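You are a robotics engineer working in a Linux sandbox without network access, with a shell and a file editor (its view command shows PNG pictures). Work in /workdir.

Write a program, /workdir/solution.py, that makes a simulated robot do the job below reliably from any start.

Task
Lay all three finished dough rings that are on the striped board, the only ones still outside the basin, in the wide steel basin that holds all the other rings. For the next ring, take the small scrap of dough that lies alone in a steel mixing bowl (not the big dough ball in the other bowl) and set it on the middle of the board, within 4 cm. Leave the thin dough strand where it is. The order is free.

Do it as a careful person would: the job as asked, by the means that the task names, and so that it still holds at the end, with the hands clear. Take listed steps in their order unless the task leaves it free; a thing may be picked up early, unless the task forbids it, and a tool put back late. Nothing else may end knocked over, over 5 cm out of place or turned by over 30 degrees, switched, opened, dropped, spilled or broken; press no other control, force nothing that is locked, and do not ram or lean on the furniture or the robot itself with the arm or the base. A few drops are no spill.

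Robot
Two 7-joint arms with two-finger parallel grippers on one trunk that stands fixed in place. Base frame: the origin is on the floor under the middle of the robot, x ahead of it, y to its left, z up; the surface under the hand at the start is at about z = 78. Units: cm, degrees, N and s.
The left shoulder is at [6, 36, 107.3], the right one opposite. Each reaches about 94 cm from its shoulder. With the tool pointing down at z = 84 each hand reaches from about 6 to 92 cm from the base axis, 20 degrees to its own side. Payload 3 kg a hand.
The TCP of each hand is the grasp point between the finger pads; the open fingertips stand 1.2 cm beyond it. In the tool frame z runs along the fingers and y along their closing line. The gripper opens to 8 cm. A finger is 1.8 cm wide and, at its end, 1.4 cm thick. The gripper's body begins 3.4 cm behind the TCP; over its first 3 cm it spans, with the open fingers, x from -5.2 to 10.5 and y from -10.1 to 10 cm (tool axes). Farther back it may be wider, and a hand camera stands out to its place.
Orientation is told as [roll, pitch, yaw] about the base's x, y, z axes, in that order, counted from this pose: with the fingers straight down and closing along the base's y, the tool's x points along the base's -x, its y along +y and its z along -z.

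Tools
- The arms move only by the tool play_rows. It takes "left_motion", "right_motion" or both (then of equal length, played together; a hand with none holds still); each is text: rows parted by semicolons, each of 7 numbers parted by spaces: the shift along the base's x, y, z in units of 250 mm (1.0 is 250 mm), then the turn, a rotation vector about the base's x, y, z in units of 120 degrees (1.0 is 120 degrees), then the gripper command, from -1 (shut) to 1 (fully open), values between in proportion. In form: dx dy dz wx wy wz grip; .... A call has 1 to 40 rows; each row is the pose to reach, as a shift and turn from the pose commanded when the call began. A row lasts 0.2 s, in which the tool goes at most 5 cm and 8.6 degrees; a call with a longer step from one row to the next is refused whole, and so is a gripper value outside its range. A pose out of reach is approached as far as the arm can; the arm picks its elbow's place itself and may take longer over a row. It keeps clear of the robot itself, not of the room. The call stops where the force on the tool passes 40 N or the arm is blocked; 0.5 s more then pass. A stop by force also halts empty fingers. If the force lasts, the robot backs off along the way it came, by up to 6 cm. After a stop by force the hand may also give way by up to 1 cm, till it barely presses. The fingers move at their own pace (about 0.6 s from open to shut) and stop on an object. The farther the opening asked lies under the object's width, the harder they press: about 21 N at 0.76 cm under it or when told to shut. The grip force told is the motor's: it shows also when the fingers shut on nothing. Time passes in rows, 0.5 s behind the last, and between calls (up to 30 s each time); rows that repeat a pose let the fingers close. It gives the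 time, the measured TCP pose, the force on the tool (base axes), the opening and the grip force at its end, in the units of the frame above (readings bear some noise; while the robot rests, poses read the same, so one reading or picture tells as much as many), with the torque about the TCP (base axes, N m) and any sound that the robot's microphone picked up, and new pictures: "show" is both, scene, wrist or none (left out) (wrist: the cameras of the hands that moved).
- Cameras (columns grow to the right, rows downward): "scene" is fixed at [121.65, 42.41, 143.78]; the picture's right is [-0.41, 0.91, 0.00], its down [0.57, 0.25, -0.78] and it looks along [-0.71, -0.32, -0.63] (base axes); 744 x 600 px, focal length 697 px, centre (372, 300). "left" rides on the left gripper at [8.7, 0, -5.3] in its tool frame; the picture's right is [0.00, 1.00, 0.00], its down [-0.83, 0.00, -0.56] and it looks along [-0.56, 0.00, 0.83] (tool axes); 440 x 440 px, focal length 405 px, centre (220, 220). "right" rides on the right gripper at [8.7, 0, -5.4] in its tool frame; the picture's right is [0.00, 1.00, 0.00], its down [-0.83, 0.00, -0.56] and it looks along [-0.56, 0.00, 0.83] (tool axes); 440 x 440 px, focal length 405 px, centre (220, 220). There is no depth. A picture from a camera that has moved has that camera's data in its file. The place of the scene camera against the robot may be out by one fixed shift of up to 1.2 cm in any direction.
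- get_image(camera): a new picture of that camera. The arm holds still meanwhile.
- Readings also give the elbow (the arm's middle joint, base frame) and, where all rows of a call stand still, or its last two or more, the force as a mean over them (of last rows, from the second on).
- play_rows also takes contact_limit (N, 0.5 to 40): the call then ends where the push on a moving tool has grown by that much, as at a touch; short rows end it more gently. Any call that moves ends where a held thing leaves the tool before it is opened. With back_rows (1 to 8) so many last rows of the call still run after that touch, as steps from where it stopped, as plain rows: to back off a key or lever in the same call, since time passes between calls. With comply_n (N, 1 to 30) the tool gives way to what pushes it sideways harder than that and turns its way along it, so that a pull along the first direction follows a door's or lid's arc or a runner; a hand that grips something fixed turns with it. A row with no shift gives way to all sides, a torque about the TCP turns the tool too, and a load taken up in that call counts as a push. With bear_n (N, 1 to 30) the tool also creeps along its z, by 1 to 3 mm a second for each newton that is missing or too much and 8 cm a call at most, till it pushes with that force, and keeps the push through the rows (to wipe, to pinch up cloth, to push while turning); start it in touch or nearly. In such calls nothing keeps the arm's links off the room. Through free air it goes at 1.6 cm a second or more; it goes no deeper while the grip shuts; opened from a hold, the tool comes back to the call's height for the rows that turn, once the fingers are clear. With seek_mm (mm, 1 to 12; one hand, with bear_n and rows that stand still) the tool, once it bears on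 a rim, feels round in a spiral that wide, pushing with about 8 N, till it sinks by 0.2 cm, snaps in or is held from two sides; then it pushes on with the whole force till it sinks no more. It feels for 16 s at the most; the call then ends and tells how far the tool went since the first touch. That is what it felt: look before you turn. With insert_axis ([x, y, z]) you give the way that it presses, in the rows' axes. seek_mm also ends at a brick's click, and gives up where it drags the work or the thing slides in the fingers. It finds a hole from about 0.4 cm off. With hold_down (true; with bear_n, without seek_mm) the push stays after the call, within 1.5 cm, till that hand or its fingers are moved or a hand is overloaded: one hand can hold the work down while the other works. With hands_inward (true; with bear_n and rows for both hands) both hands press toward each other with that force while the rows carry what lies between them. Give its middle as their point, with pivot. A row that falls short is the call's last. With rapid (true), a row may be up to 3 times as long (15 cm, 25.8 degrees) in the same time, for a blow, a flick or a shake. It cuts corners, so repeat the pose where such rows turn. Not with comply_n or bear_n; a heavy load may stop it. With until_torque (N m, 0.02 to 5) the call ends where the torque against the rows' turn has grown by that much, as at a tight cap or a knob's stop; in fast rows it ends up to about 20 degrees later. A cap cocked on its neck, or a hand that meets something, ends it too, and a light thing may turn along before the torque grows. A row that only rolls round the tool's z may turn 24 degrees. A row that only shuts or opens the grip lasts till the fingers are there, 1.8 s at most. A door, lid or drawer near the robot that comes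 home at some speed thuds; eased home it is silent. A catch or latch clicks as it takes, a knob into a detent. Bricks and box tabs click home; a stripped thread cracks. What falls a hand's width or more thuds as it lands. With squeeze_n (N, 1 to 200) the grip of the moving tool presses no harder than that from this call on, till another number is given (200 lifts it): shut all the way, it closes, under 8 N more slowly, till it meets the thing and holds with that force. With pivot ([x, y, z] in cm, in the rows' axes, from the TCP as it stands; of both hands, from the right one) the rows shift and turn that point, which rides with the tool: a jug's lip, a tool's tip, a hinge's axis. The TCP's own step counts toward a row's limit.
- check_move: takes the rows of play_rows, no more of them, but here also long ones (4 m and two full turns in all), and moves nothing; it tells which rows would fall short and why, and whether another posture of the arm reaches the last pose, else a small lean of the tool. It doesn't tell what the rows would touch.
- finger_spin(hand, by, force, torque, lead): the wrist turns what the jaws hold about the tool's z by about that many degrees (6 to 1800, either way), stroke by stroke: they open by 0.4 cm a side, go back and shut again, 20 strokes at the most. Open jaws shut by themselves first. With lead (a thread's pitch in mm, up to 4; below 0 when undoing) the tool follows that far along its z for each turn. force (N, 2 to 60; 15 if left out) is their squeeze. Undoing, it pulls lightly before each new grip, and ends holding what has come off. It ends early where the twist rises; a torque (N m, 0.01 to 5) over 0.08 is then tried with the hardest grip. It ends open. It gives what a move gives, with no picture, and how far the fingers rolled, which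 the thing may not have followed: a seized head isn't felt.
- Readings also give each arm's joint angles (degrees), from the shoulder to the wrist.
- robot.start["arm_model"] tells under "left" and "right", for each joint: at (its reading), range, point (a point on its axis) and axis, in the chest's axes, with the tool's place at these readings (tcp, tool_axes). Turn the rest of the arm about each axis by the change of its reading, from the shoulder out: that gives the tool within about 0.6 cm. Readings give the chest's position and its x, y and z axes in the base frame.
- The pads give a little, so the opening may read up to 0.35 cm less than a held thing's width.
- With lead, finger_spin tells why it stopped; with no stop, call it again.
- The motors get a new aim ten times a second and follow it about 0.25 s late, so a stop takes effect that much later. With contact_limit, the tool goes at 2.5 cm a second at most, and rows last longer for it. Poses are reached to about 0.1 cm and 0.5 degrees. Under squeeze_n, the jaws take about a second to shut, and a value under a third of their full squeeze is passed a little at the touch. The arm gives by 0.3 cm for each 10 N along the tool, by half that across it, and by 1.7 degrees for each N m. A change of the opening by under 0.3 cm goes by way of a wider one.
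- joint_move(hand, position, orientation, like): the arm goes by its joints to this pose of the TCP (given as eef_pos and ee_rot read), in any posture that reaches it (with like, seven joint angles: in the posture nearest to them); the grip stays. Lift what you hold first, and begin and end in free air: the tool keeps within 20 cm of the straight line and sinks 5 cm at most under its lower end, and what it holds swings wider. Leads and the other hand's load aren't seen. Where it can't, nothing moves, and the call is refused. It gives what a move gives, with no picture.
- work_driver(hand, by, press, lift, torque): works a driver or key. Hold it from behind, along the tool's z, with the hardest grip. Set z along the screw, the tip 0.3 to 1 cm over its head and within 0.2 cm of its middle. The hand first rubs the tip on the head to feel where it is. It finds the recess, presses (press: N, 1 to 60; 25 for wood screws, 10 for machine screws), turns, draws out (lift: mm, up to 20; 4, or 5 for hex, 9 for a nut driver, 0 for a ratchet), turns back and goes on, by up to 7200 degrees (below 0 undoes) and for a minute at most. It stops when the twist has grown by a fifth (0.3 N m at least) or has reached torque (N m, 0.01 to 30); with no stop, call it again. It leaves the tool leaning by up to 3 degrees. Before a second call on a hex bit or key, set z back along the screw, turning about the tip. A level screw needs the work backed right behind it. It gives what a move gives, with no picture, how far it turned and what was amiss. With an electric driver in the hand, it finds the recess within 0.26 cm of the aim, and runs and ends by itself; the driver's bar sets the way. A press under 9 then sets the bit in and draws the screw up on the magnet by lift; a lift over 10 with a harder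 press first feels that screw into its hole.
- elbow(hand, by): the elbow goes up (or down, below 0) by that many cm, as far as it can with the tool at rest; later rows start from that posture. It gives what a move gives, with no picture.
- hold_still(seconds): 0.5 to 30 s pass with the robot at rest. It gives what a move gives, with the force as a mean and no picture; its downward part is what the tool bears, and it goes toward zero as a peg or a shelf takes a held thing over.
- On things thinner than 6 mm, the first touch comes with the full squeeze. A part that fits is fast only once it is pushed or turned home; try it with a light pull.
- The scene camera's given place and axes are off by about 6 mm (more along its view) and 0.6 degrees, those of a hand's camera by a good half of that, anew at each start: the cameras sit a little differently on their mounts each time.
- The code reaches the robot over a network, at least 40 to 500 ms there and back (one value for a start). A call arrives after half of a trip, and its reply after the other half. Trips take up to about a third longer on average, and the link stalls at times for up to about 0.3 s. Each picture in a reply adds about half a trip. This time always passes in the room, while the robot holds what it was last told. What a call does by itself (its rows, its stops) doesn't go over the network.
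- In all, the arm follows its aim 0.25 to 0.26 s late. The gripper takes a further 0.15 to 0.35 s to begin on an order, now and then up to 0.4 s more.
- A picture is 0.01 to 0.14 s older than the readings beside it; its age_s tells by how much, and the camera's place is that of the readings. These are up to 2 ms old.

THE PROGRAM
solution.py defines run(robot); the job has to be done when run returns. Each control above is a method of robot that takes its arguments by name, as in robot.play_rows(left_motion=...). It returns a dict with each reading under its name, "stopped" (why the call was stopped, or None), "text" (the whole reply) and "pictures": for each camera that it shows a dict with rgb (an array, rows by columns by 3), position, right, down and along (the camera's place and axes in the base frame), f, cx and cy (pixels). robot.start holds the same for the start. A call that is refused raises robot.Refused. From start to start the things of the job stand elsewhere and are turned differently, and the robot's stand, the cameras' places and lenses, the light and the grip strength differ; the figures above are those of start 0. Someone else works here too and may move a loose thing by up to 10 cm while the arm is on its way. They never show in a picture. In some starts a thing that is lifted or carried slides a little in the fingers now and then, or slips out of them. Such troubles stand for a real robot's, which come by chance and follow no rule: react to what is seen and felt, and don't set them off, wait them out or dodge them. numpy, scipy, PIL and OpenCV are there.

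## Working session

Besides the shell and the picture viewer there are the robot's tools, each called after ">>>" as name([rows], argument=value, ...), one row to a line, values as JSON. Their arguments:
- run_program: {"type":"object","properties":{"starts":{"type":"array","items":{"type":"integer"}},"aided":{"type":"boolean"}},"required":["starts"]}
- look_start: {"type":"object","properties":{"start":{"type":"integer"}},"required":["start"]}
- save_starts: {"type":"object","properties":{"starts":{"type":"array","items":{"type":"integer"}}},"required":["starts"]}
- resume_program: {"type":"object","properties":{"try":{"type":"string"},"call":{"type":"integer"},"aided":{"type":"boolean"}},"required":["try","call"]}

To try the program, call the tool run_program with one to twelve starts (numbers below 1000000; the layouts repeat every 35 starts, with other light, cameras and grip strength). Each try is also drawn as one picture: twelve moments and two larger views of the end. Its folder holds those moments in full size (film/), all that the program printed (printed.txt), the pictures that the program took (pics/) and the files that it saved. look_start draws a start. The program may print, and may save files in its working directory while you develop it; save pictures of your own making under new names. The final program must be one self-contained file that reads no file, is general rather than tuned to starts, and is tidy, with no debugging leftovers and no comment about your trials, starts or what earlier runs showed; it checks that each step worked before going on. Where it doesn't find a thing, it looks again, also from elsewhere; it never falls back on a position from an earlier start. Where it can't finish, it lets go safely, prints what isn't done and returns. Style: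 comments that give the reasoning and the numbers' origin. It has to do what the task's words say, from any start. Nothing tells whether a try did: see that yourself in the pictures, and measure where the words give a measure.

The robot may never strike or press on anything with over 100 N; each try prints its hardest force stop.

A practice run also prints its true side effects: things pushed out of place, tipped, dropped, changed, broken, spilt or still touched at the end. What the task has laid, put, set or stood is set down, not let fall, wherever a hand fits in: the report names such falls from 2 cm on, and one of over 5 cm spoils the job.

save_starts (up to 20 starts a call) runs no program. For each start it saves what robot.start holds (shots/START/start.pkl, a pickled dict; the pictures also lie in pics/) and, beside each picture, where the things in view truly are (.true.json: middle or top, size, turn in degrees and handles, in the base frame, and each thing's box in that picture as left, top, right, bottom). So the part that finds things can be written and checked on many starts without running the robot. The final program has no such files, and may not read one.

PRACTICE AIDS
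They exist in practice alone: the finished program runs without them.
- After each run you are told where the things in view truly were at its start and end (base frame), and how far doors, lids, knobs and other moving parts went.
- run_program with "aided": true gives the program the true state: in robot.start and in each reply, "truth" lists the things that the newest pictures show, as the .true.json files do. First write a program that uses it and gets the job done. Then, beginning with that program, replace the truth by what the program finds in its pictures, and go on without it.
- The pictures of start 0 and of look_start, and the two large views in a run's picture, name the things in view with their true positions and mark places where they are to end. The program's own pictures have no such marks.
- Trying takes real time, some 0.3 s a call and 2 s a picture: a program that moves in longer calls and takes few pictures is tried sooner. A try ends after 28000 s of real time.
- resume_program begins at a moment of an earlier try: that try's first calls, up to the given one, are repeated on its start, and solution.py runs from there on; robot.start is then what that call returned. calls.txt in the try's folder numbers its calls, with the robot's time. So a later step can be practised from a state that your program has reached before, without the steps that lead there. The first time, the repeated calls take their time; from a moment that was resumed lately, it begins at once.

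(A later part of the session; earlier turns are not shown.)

View /workdir/dev/a41.png

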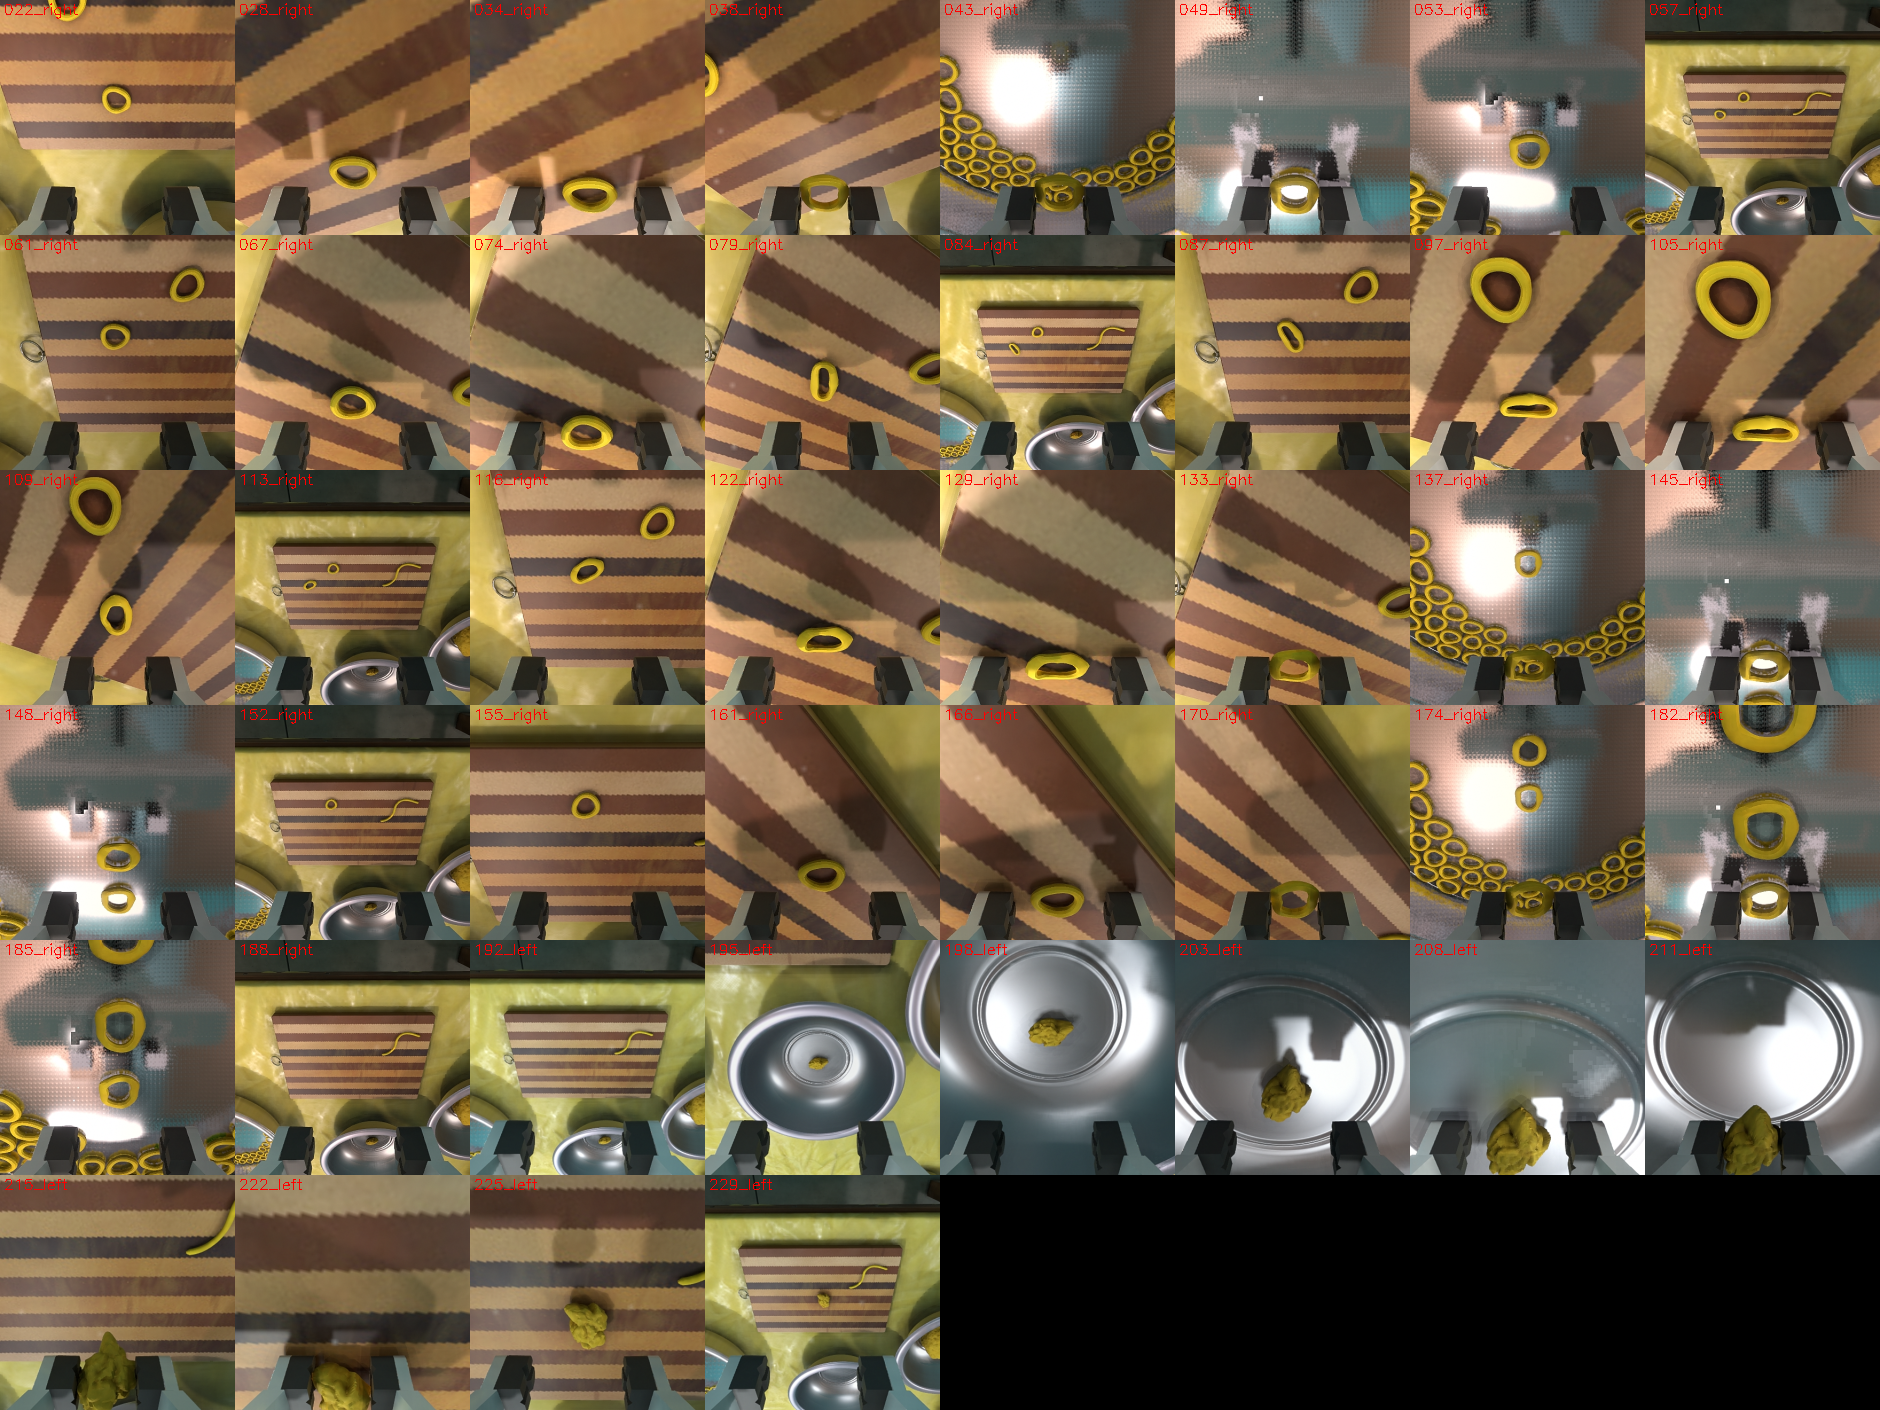

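View /workdir/dev/a39.png

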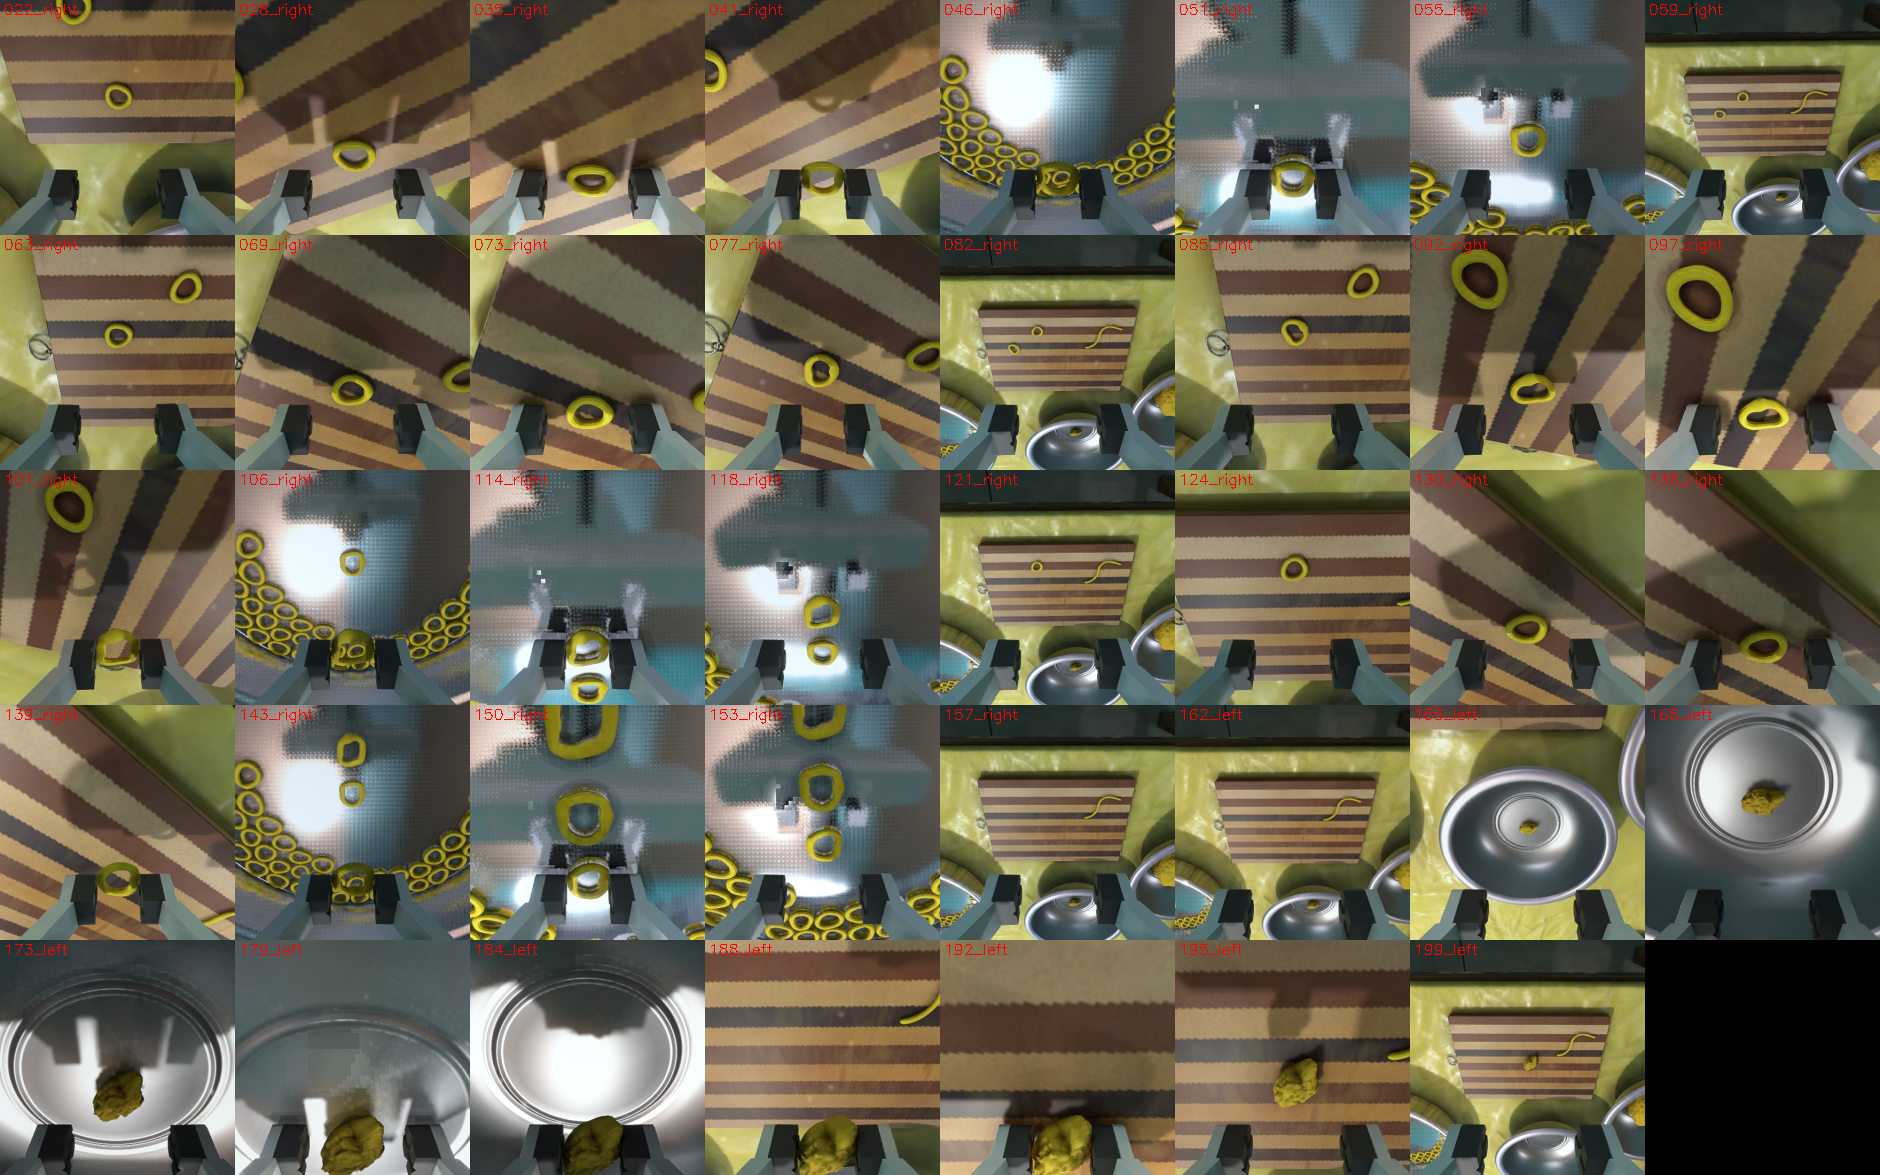

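View /workdir/dev/a44.png

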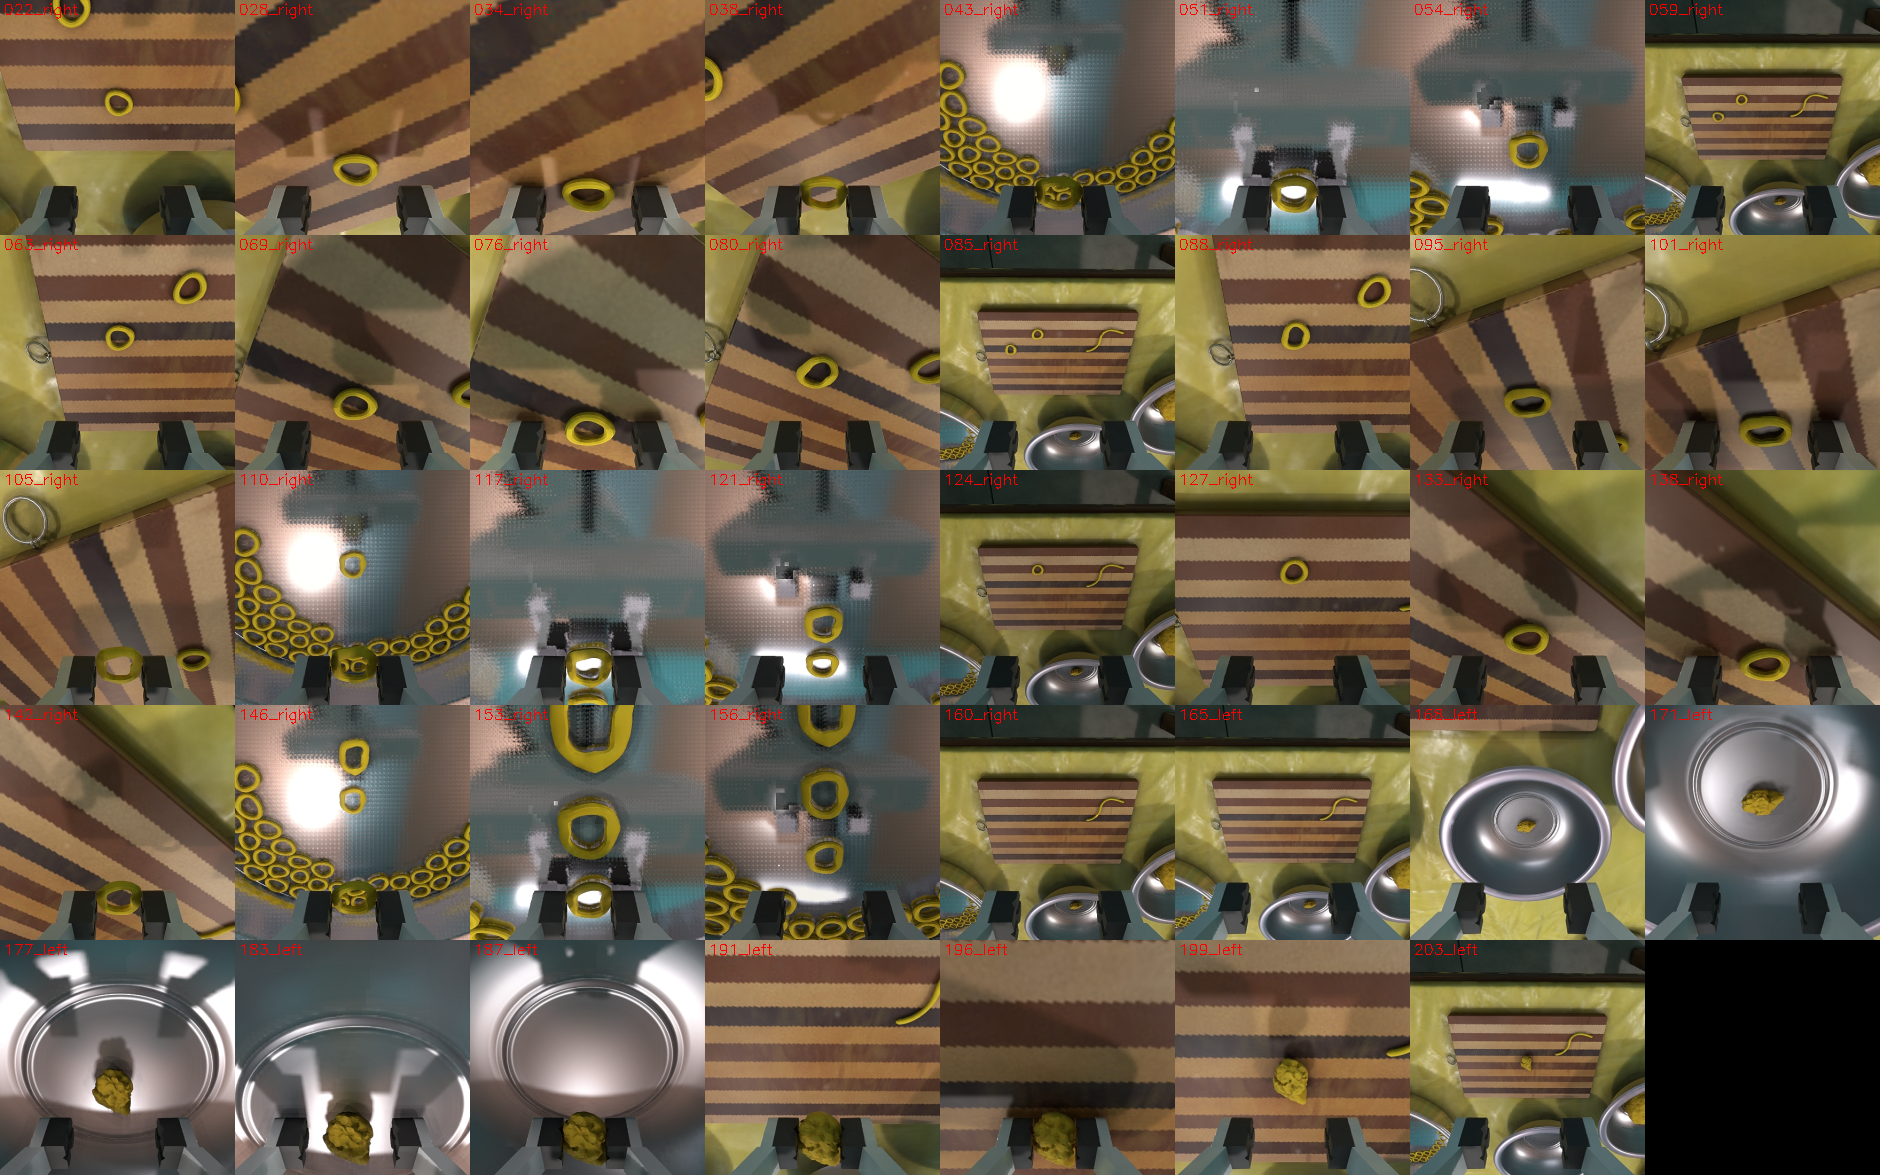

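View /workdir/dev/a46.png

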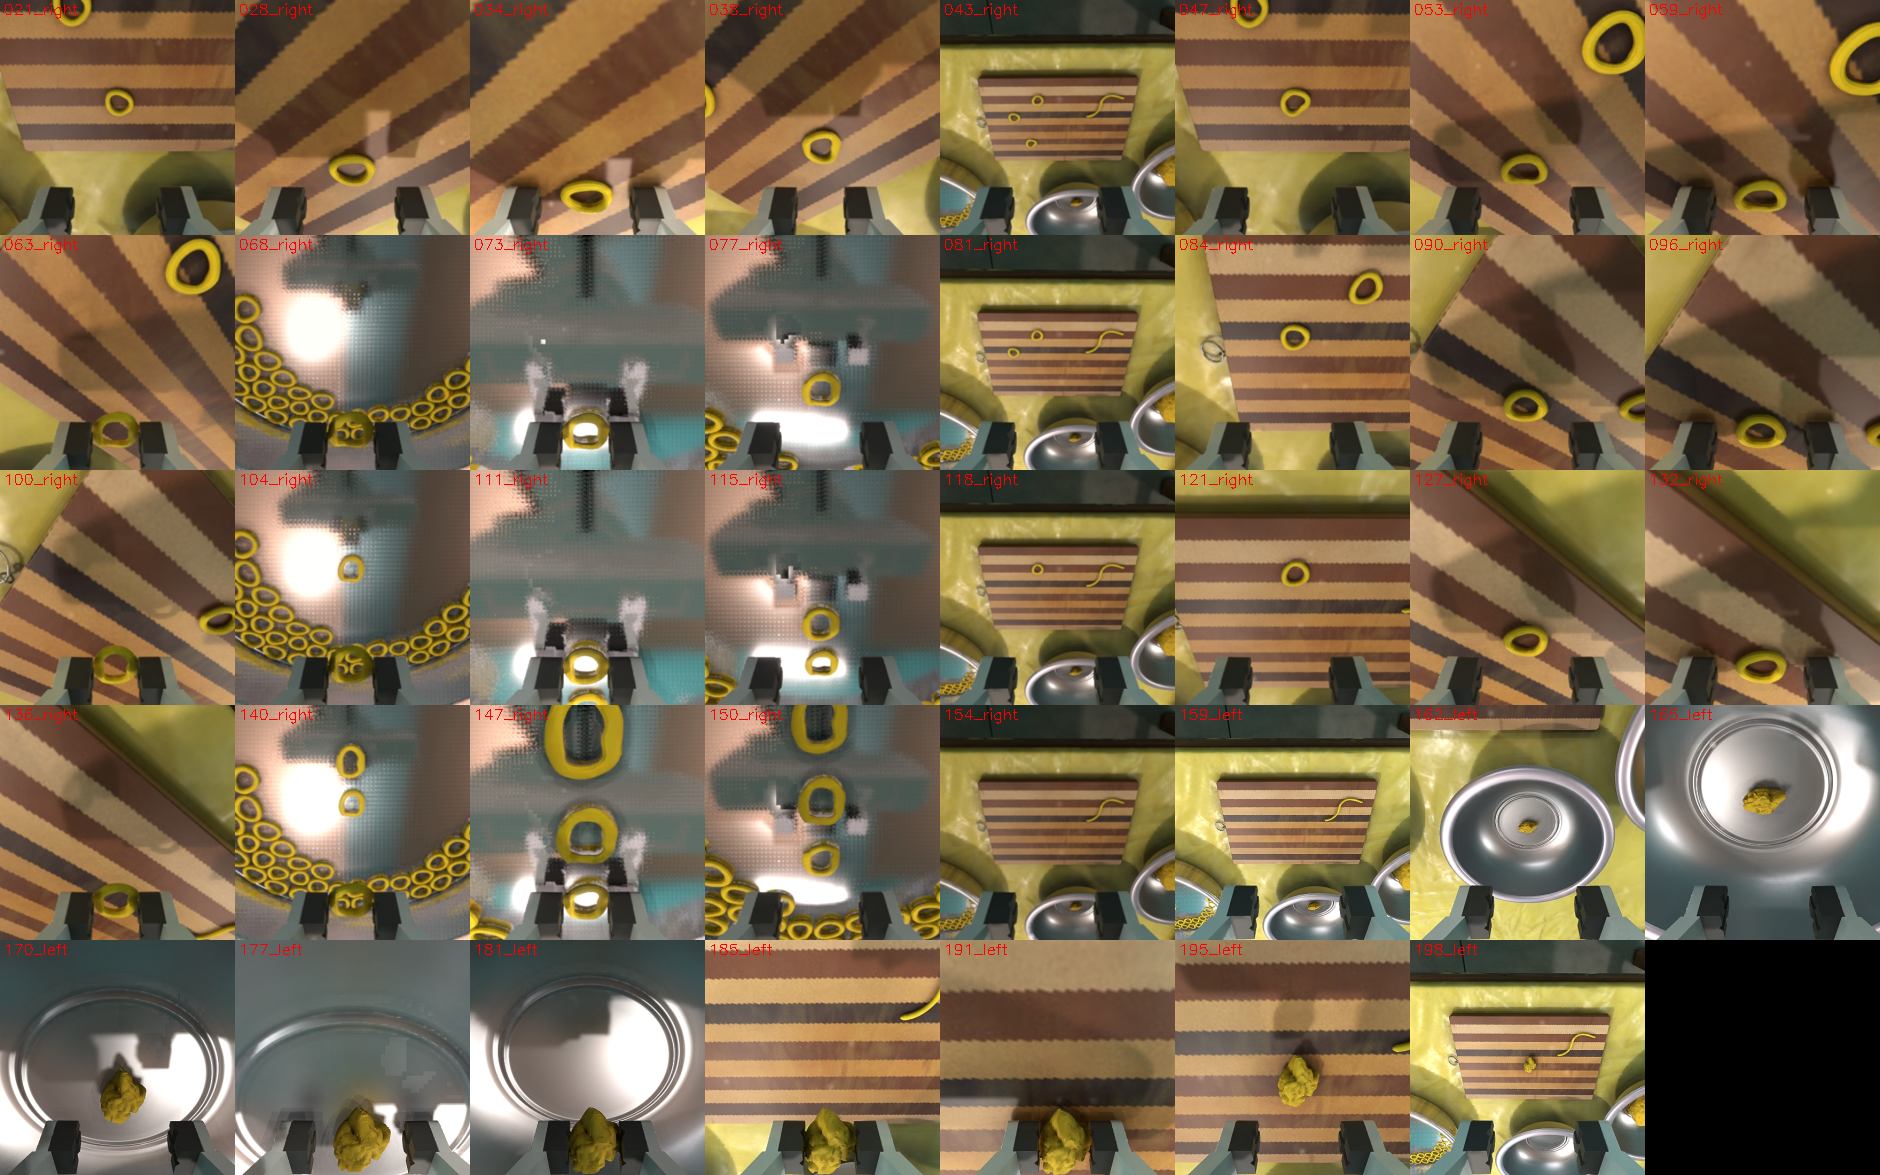

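View /workdir/dev/a47.png

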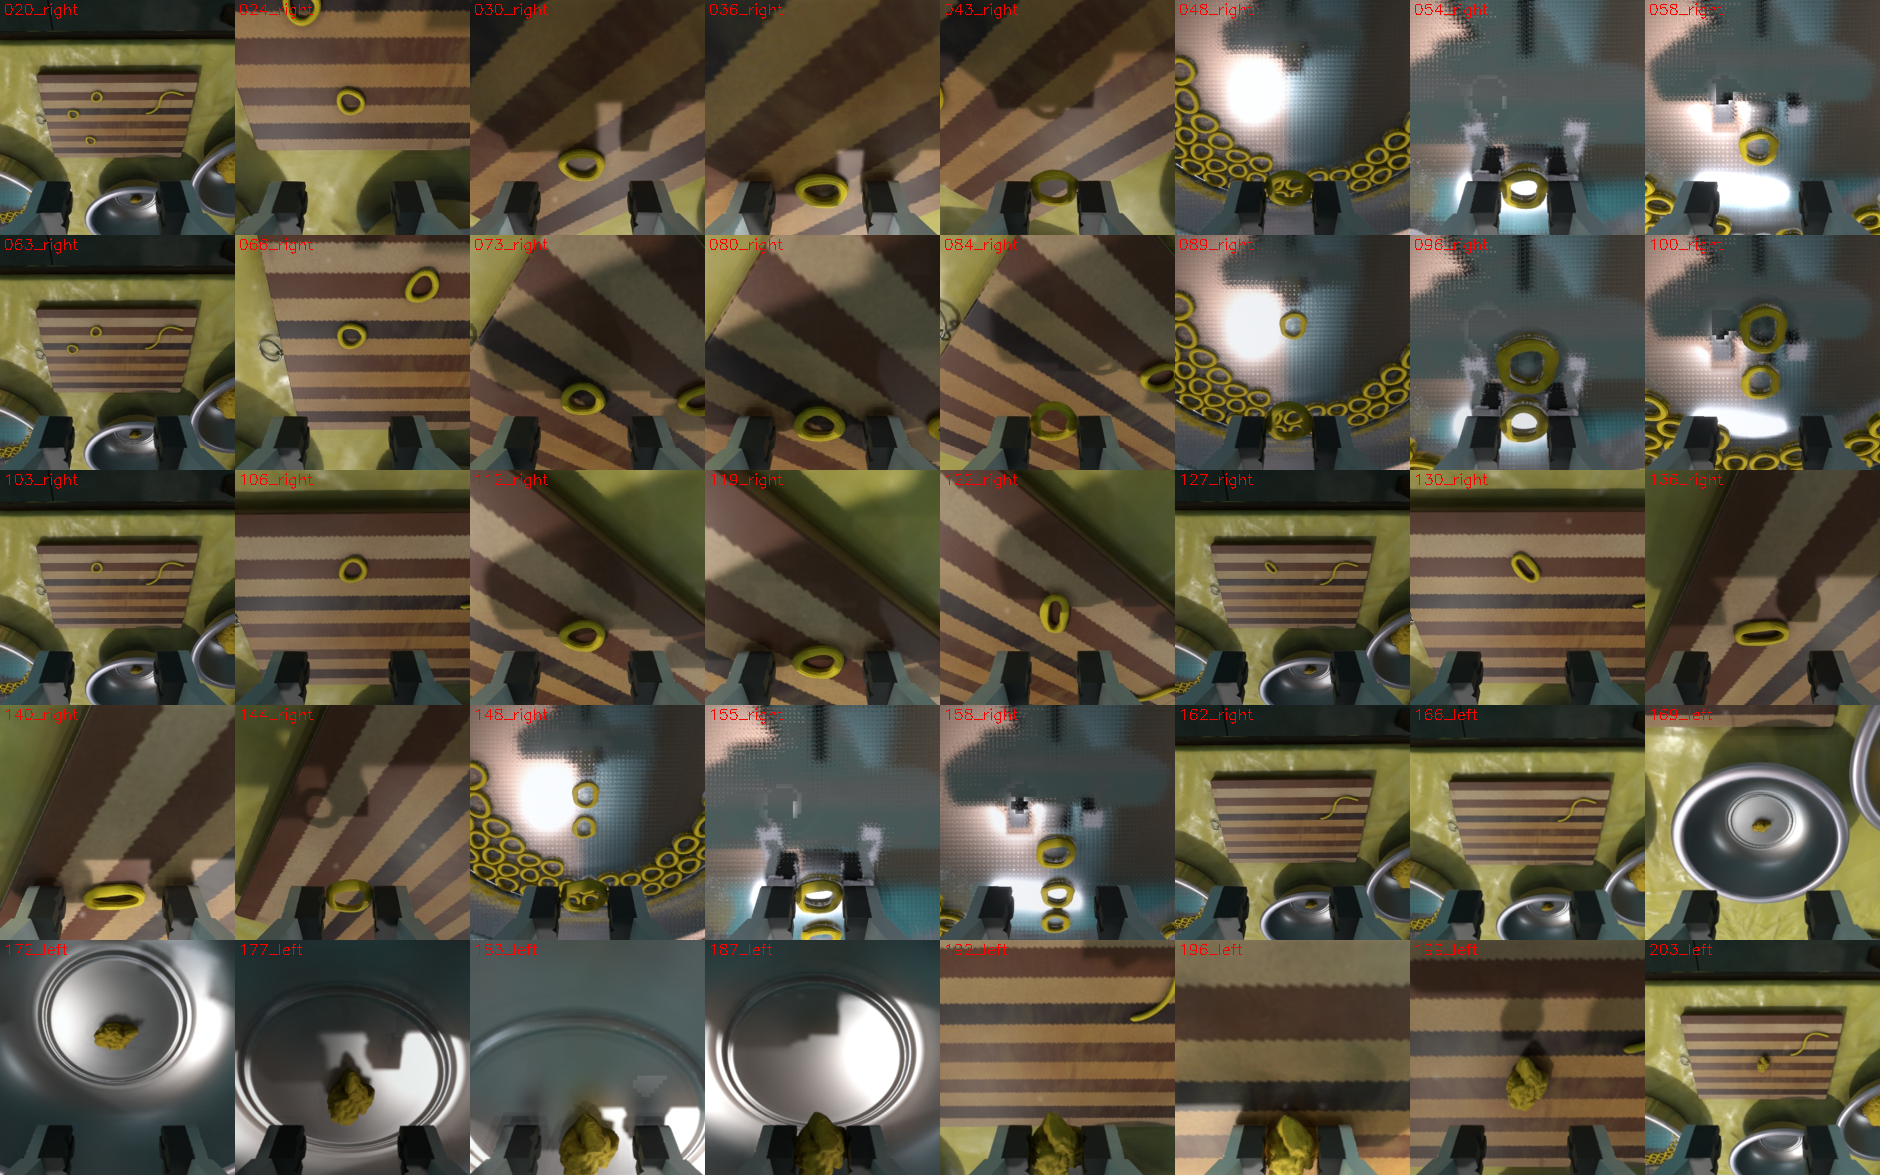

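```bash
cd /workdir/dev; for f in exp*.py; do echo "=== $f $(wc -l < $f)"; grep -n "grip\|squeeze" $f | cut -c1-190 | head -9; done; grep -n -A12 "def grip" p3_do_v1.txt base.py | cut -c1-160
```

```text
=== exp1.py 34
12:        arm.rise_to(CLEAR); arm.move((*c,CLEAR),attitude()); arm.grip(4.2)
25:            if mode=='A': arm.grip(aim)
26:            if mode=='E': arm.grip(w+.1); arm.grip(aim)
27:            if mode=='C': arm.opening=aim; arm._play(arm._rows([0,0,0]),squeeze_n=3)
29:            o=arm.pose.opening; f=job.readings['right_gripper_force']; dt=job.readings['clock']-t; zz=arm.tips[2]
30:            arm.opening=4.2; arm._play(arm._rows([0,0]),squeeze_n=200)
=== exp10.py 58
17:    arm.grip(arm.opening+1.2)
45:            job.grips=0; job.pick(arm,rings[0],RING); k+=1
48:            arm.move((*spot,CLEAR)); arm.move((*spot,z+3)); arm.grip(3.7)
53:                    arm.grip(.9); arm.grip(pinch); arm.grip(3.7); where(job,arm,f'pinched {pinch}')
=== exp11.py 48
19:            job.grips=0; job.pick(arm,rings[0],RING)
21:            st=job.stance(c,0,0); job.set_down(arm,st); job.let_go(arm,st,RING); arm.grip(4.0); c=piece().centre
30:                arm.grip(min(w,2.6)-.35); z1=arm.tips[2]-zc
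35:                arm.grip(4.0)
=== exp12.py 72
17:    arm.grip(arm.opening+1.2)
37:    arm.rise_to(CLEAR); arm.grip(7)
59:            job.grips=0; job.pick(arm,rings[0],RING); k+=1
64:            arm.move((*spot,CLEAR+1),attitude()); arm.grip(3.7)
=== exp2.py 16
6:    def st(t): return f"{R['clock']-t:.2f}:{R['right_opening']:.2f}/{R['right_gripper_force']:.1f}"
9:        arm.grip(4.1); R.update(robot.hold_still(seconds=0.5)); t=R['clock']; arm.opening=2.1; out=[]
=== exp3.py 37
14:        arm.rise_to(CLEAR); arm.move((*c,CLEAR),attitude()); arm.grip(4.2)
27:            if mode=='A': arm.grip(aim)
30:            if mode=='Q': arm.opening=aim; arm._play(arm._rows([0,0,0]),squeeze_n=1.5)
31:            o=arm.pose.opening; f=R['right_gripper_force']; dt=R['clock']-t; zz=arm.tips[2]
32:            arm.opening=4.2; arm._play(arm._rows([0,0]),**({'squeeze_n':200} if mode=='Q' else {}))
=== exp4.py 5
=== exp5.py 37
15:        arm.rise_to(CLEAR); arm.move((*c,CLEAR),attitude()); arm.grip(4.2)
26:            arm.grip(min(w,2.6)-.35)
28:            arm.grip(4.2)
=== exp6.py 37
15:        arm.rise_to(CLEAR); arm.move((*c,CLEAR),attitude()); arm.grip(4.2)
26:            arm.grip(min(w,2.6)-sq)
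29:            arm.grip(4.2)
=== exp7.py 45
17:    arm.grip(arm.opening+1.2)
20:    arm.grip(0.8); arm.grip(0.38)
30:            job.grips=0; job.pick(arm,ring,RING)
36:            arm.grip(3.7); arm.back_off(2.95)
=== exp8.py 69
17:    arm.grip(arm.opening+1.2)
20:    arm.grip(0.8); arm.grip(0.38)
24:def rows(arm,pts,grips=None,**k):
34:            arm.grip(o); arm.grip(3.7)
42:        p=np.array([*spot,TABLE+14]); arm.move(p); arm.grip(8)
45:        arm.move(p,attitude()); arm.grip(3.7)
55:            job.grips=0; job.pick(arm,ring,RING)
60:            arm.grip(3.7); arm.back_off(2.95)
=== exp9.py 74
17:    arm.grip(arm.opening+1.2)
23:def rows(arm,pts,grips=None,**k):
33:            arm.grip(o); arm.grip(3.7)
47:        p=np.array([*spot,TABLE+14]); arm.move(p); arm.grip(8)
50:        arm.move(p,attitude()); arm.grip(3.7)
60:            job.grips=0; job.pick(arm,ring,RING)
65:            arm.grip(3.7); arm.back_off(2.95)
p3_do_v1.txt:102:    def grip(self, opening):
p3_do_v1.txt-103-        """Set the jaws to an opening, and wait for them: they may start 0.75 s late."""
p3_do_v1.txt-104-        self.opening = float(np.clip(opening, 0, 8))
p3_do_v1.txt-105-        for _ in range(4):
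p3_do_v1.txt-106-            self._play(self._rows([0, 0, 0]))
p3_do_v1.txt-107-            if abs(self.pose.opening - self.opening) < 0.08:
p3_do_v1.txt-108-                break
p3_do_v1.txt-109-
p3_do_v1.txt-110-
p3_do_v1.txt-111-# =================================================================== the job
p3_do_v1.txt-112-@dataclass(frozen=True)
p3_do_v1.txt-113-class Kind:
p3_do_v1.txt-114-    """How one kind of piece is known and gripped."""
```

```bash
cd /workdir/dev; cat exp1.py exp2.py exp3.py exp5.py exp6.py; ls ../runs | head -120 | tr '\n' ' '
```

```text
def log(*a):
    with open('log.txt','a') as f: print(*a,file=f)
def run(robot):
    job=Job(robot); job.survey()
    arm=job.take_arm(job.board.centre,job.basin.centre)
    rings=job.pieces(job.measure(arm,job.board),RING,job.board.centre,24)
    k=0
    for ring in rings:
        c=ring.centre
        arm.rise_to(CLEAR); arm.move((*c,CLEAR),attitude()); arm.grip(4.2)
        c=job.confirm(job.look(arm),ring,RING,2).centre
        arm.lower_to((*c,BOARD_TOP+1)); arm.touch(BOARD_TOP); z=BOARD_TOP+.12
        def piece():
            P=[p for p in find_pieces(job.look(arm),arm.tips,3,BOARD_TOP+.22) if distance(p.centre,arm.tips)<1.5]
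            return max(P,key=lambda p:p.area)
        try:
          for i in range(16):
            yaw=(30,-60)[i%2]; mode='ACDE'[(k+k//4)%4]; k+=1
            arm.move((*c,z+.8),step=.5); arm.move((*c,z+.8),attitude(yaw),within=.15); arm.move((*c,z),step=.25,within=.1)
            cl=attitude(yaw).apply((0,1,0)); p=piece(); m,w=p.span(cl)
            arm.move(arm.tips+cl*(m-arm.tips@cl),step=.2,within=.12)
            aim=w-.35; t=job.readings['clock']
            if mode=='A': arm.grip(aim)
            if mode=='E': arm.grip(w+.1); arm.grip(aim)
            if mode=='C': arm.opening=aim; arm._play(arm._rows([0,0,0]),squeeze_n=3)
            if mode=='D': arm.opening=aim; arm._play(arm._rows([.2,.4,.6,.8,1,1],(0,0,.02)))
            o=arm.pose.opening; f=job.readings['right_gripper_force']; dt=job.readings['clock']-t; zz=arm.tips[2]
            arm.opening=4.2; arm._play(arm._rows([0,0]),squeeze_n=200)
            p=piece(); w2=p.span(cl)[1]; c=p.centre
            log(mode,f'w {w:.2f} aim {aim:.2f} op {o:.2f} f {f} dt {dt:.1f} z {zz:.2f} after {w2:.2f} over {aim-w2:.2f}')
        except Exception as e: log('ERR',repr(e))
    arm.rise_to(CLEAR)

def log(*a):
    with open('log.txt','a') as f: print(*a,file=f)
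def run(robot):
    job=Job(robot); arm=job.arms[1]; R=job.readings
    def st(t): return f"{R['clock']-t:.2f}:{R['right_opening']:.2f}/{R['right_gripper_force']:.1f}"
    for i in range(300):
        mode='AFG'[i%3]
        arm.grip(4.1); R.update(robot.hold_still(seconds=0.5)); t=R['clock']; arm.opening=2.1; out=[]
        s=1 if (i//3)%2 else -1
        if mode=='A': arm._play(arm._rows([0]))
        if mode=='F': arm._play(arm._rows([1],(s*.3,0,0)))
        if mode=='G': arm._play(arm._rows([.5,1],(s*.6,0,0)))
        out.append(st(t)); stop=R['stopped']
        for _ in range(2): R.update(robot.hold_still(seconds=0.5)); out.append(st(t))
        log(mode,*out,stop or '')

def log(*a):
    with open('log.txt','a') as f: print(*a,file=f)
def ramp(arm,aim,step,**k):
    n=int(np.ceil((arm.opening-aim)/step)); v=list(np.linspace(arm.opening,aim,n+1)[1:]); arm.opening=aim
    arm._play({arm.side+'_motion':'; '.join(f'0 0 0 0 0 0 {o/4-1:.5f}' for o in v+[aim])},**k)
def run(robot):
    job=Job(robot); job.survey(); R=job.readings
    arm=job.take_arm(job.board.centre,job.basin.centre)
    rings=job.pieces(job.measure(arm,job.board),RING,job.board.centre,24)
    k=0
    for ring in rings:
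        c=ring.centre
        arm.rise_to(CLEAR); arm.move((*c,CLEAR),attitude()); arm.grip(4.2)
        c=min(job.pieces(job.look(arm),RING,c,6),key=lambda p:distance(p.centre,c)).centre
        arm.lower_to((*c,BOARD_TOP+1)); arm.touch(BOARD_TOP); z=arm.tips[2]+.02
        def piece():
            P=[p for p in find_pieces(job.look(arm),arm.tips,3,BOARD_TOP+.22) if distance(p.centre,arm.tips)<1.5]
            return max(P,key=lambda p:p.area)
        try:
          for i in range(16):
            yaw=(30,-60)[i%2]; mode=MODES[(k+k//len(MODES))%len(MODES)]; k+=1
            arm.move((*c,z+.8),step=.5); arm.move((*c,z+.8),attitude(yaw),within=.15); arm.move((*c,z),step=.25,within=.1)
            cl=attitude(yaw).apply((0,1,0)); p=piece(); m,w=p.span(cl)
            arm.move(arm.tips+cl*(m-arm.tips@cl),step=.2,within=.12)
            aim=min(w,2.6)-.35; t=R['clock']
            if mode=='A': arm.grip(aim)
            if mode=='R': ramp(arm,aim,.1)
            if mode=='T': ramp(arm,aim,.33)
            if mode=='Q': arm.opening=aim; arm._play(arm._rows([0,0,0]),squeeze_n=1.5)
            o=arm.pose.opening; f=R['right_gripper_force']; dt=R['clock']-t; zz=arm.tips[2]
            arm.opening=4.2; arm._play(arm._rows([0,0]),**({'squeeze_n':200} if mode=='Q' else {}))
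            p=piece(); w2=p.span(cl)[1]; c=p.centre
            log(mode,f'w {w:.2f} aim {aim:.2f} op {o:.2f} f {f} dt {dt:.1f} z {zz:.2f} after {w2:.2f} over {aim-w2:.2f}')
        except Exception as e: log('ERR',repr(e))
    arm.rise_to(CLEAR)
MODES='RTQ'

np.set_printoptions(precision=2,suppress=True,linewidth=200)
def log(*a):
    with open('log.txt','a') as f: print(*a,file=f)
def true_ring(job,near):
    T=[np.array(t['centre']) for t in job.readings['truth'] if t['name']=='dough ring' and 'centre' in t]
    return min(T,key=lambda c:np.linalg.norm(c-near))
def run(robot):
    job=Job(robot); job.survey(); R=job.readings
    arm=job.take_arm(job.board.centre,job.basin.centre)
    rings=job.pieces(job.measure(arm,job.board),RING,job.board.centre,24)
    k=0
    for ring in rings:
        c=ring.centre
        arm.rise_to(CLEAR); arm.move((*c,CLEAR),attitude()); arm.grip(4.2)
        c=min(job.pieces(job.look(arm),RING,c,6),key=lambda p:distance(p.centre,c)).centre
        arm.lower_to((*c,BOARD_TOP+1)); arm.touch(BOARD_TOP); z=arm.tips[2]+.02
        try:
          for i in range(10):
            yaw=(30,-60)[i%2]; h=HS[k%len(HS)]; k+=1
            arm.move((*c,z+1.5),attitude(yaw),within=.3); arm.move((*c,z),step=.4,within=.1)
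            cl=attitude(yaw).apply((0,1,0))
            P=[p for p in find_pieces(job.look(arm),arm.tips,3,BOARD_TOP+.22) if distance(p.centre,arm.tips)<1.5]
            p=max(P,key=lambda p:p.area); m,w=p.span(cl)
            arm.move(arm.tips+cl*(m-arm.tips@cl),step=.2,within=.12)
            arm.grip(min(w,2.6)-.35)
            arm.move((*arm.tips[:2],z+h),step=.3,within=.1)
            arm.grip(4.2)
            arm.move((*arm.tips[:2],z+2.0),step=.5,within=.3)
            job.picture(arm.side); t=true_ring(job,arm.tips)
            log(k,f'h {h} w {w:.2f} ring over board {t[2]-BOARD_TOP:.2f}', (t-arm.tips)@arm.pose.axes)
            c=t[:2]
            if t[2]-BOARD_TOP>1.5:
                log('CLING'); return
        except Exception as e: log('ERR',repr(e))
    arm.rise_to(CLEAR)
HS=(0.2,0.5,1.2)

np.set_printoptions(precision=2,suppress=True,linewidth=200)
def log(*a):
    with open('log.txt','a') as f: print(*a,file=f)
def true_ring(job,near):
    T=[np.array(t['centre']) for t in job.readings['truth'] if t['name']=='dough ring' and 'centre' in t]
    return min(T,key=lambda c:np.linalg.norm(c-near))
def run(robot):
    job=Job(robot); job.survey(); R=job.readings
    arm=job.take_arm(job.board.centre,job.basin.centre)
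    rings=job.pieces(job.measure(arm,job.board),RING,job.board.centre,24)
    k=0
    for ring in rings:
        c=ring.centre
        arm.rise_to(CLEAR); arm.move((*c,CLEAR),attitude()); arm.grip(4.2)
        c=min(job.pieces(job.look(arm),RING,c,6),key=lambda p:distance(p.centre,c)).centre
        arm.lower_to((*c,BOARD_TOP+1)); arm.touch(BOARD_TOP); z=arm.tips[2]+.02
        try:
          for i in range(8):
            yaw=(30,-60)[i%2]; h=0.6; sq,wait=HS[(k+k//4)%len(HS)]; k+=1
            arm.move((*c,z+1.5),attitude(yaw),within=.3); arm.move((*c,z),step=.4,within=.1)
            cl=attitude(yaw).apply((0,1,0))
            P=[p for p in find_pieces(job.look(arm),arm.tips,3,BOARD_TOP+.22) if distance(p.centre,arm.tips)<1.5]
            p=max(P,key=lambda p:p.area); m,w=p.span(cl)
            arm.move(arm.tips+cl*(m-arm.tips@cl),step=.2,within=.12)
            arm.grip(min(w,2.6)-sq)
            arm.move((*arm.tips[:2],z+h),step=.3,within=.1)
            if wait: R.update(robot.hold_still(seconds=wait))
            arm.grip(4.2)
            job.picture(arm.side); t=true_ring(job,arm.tips)
            log(k,f'sq {sq} wait {wait} w {w:.2f} ring over board {t[2]-BOARD_TOP:.2f}', (t-arm.tips)@arm.pose.axes)
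            c=t[:2]
            if t[2]-BOARD_TOP>1.5:
                log('CLING'); return
        except Exception as e: log('ERR',repr(e))
    arm.rise_to(CLEAR)
HS=((.35,0),(.35,20),(.6,0),(.6,20))
003_start0 004_start0 005_start1 005_start2 005_start3 005_start4 005_start5 005_start6 005_start7 005_start8 006_start4 006_start5 006_start8 007_start10 007_start3 007_start4 007_start5 007_start8 007_start9 008_start3 009_start11 009_start12 010_start13 010_start14 010_start15 010_start16 010_start17 010_start18 010_start19 010_start20 010_start21 010_start22 010_start23 010_start24 011_start13 011_start15 011_start19 011_start24 012_start1 012_start2 012_start3 012_start4 012_start5 012_start6 013_start1 013_start2 013_start3 013_start4 014_start2 014_start3 014_start5 014_start6 014_start7 014_start8 015_start1 015_start2 015_start4 015_start6 016_start1 016_start3 016_start4 017_start4 018_start1 018_start2 018_start3 018_start4 019_start1 019_start2 019_start3 019_start5 019_start6 020_start15 020_start19 020_start6 021_start25 021_start26 021_start27 021_start28 021_start29 021_start30 021_start31 021_start32 021_start33 021_start34 021_start35 021_start36 022_start30 023_start30 024_start30 024_start34 024_start4 025_start2 025_start30 025_start34 026_start2 027_start2 028_start2 028_start30 029_start2 029_start30 030_start2 030_start30 030_start34 030_start5 030_start6 031_start4 032_start2 032_start30 032_start34 032_start5 033_start2 033_start30 033_start34 033_start5 034_start13 034_start22 034_start27 034_start3 034_start34 034_start8 
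```

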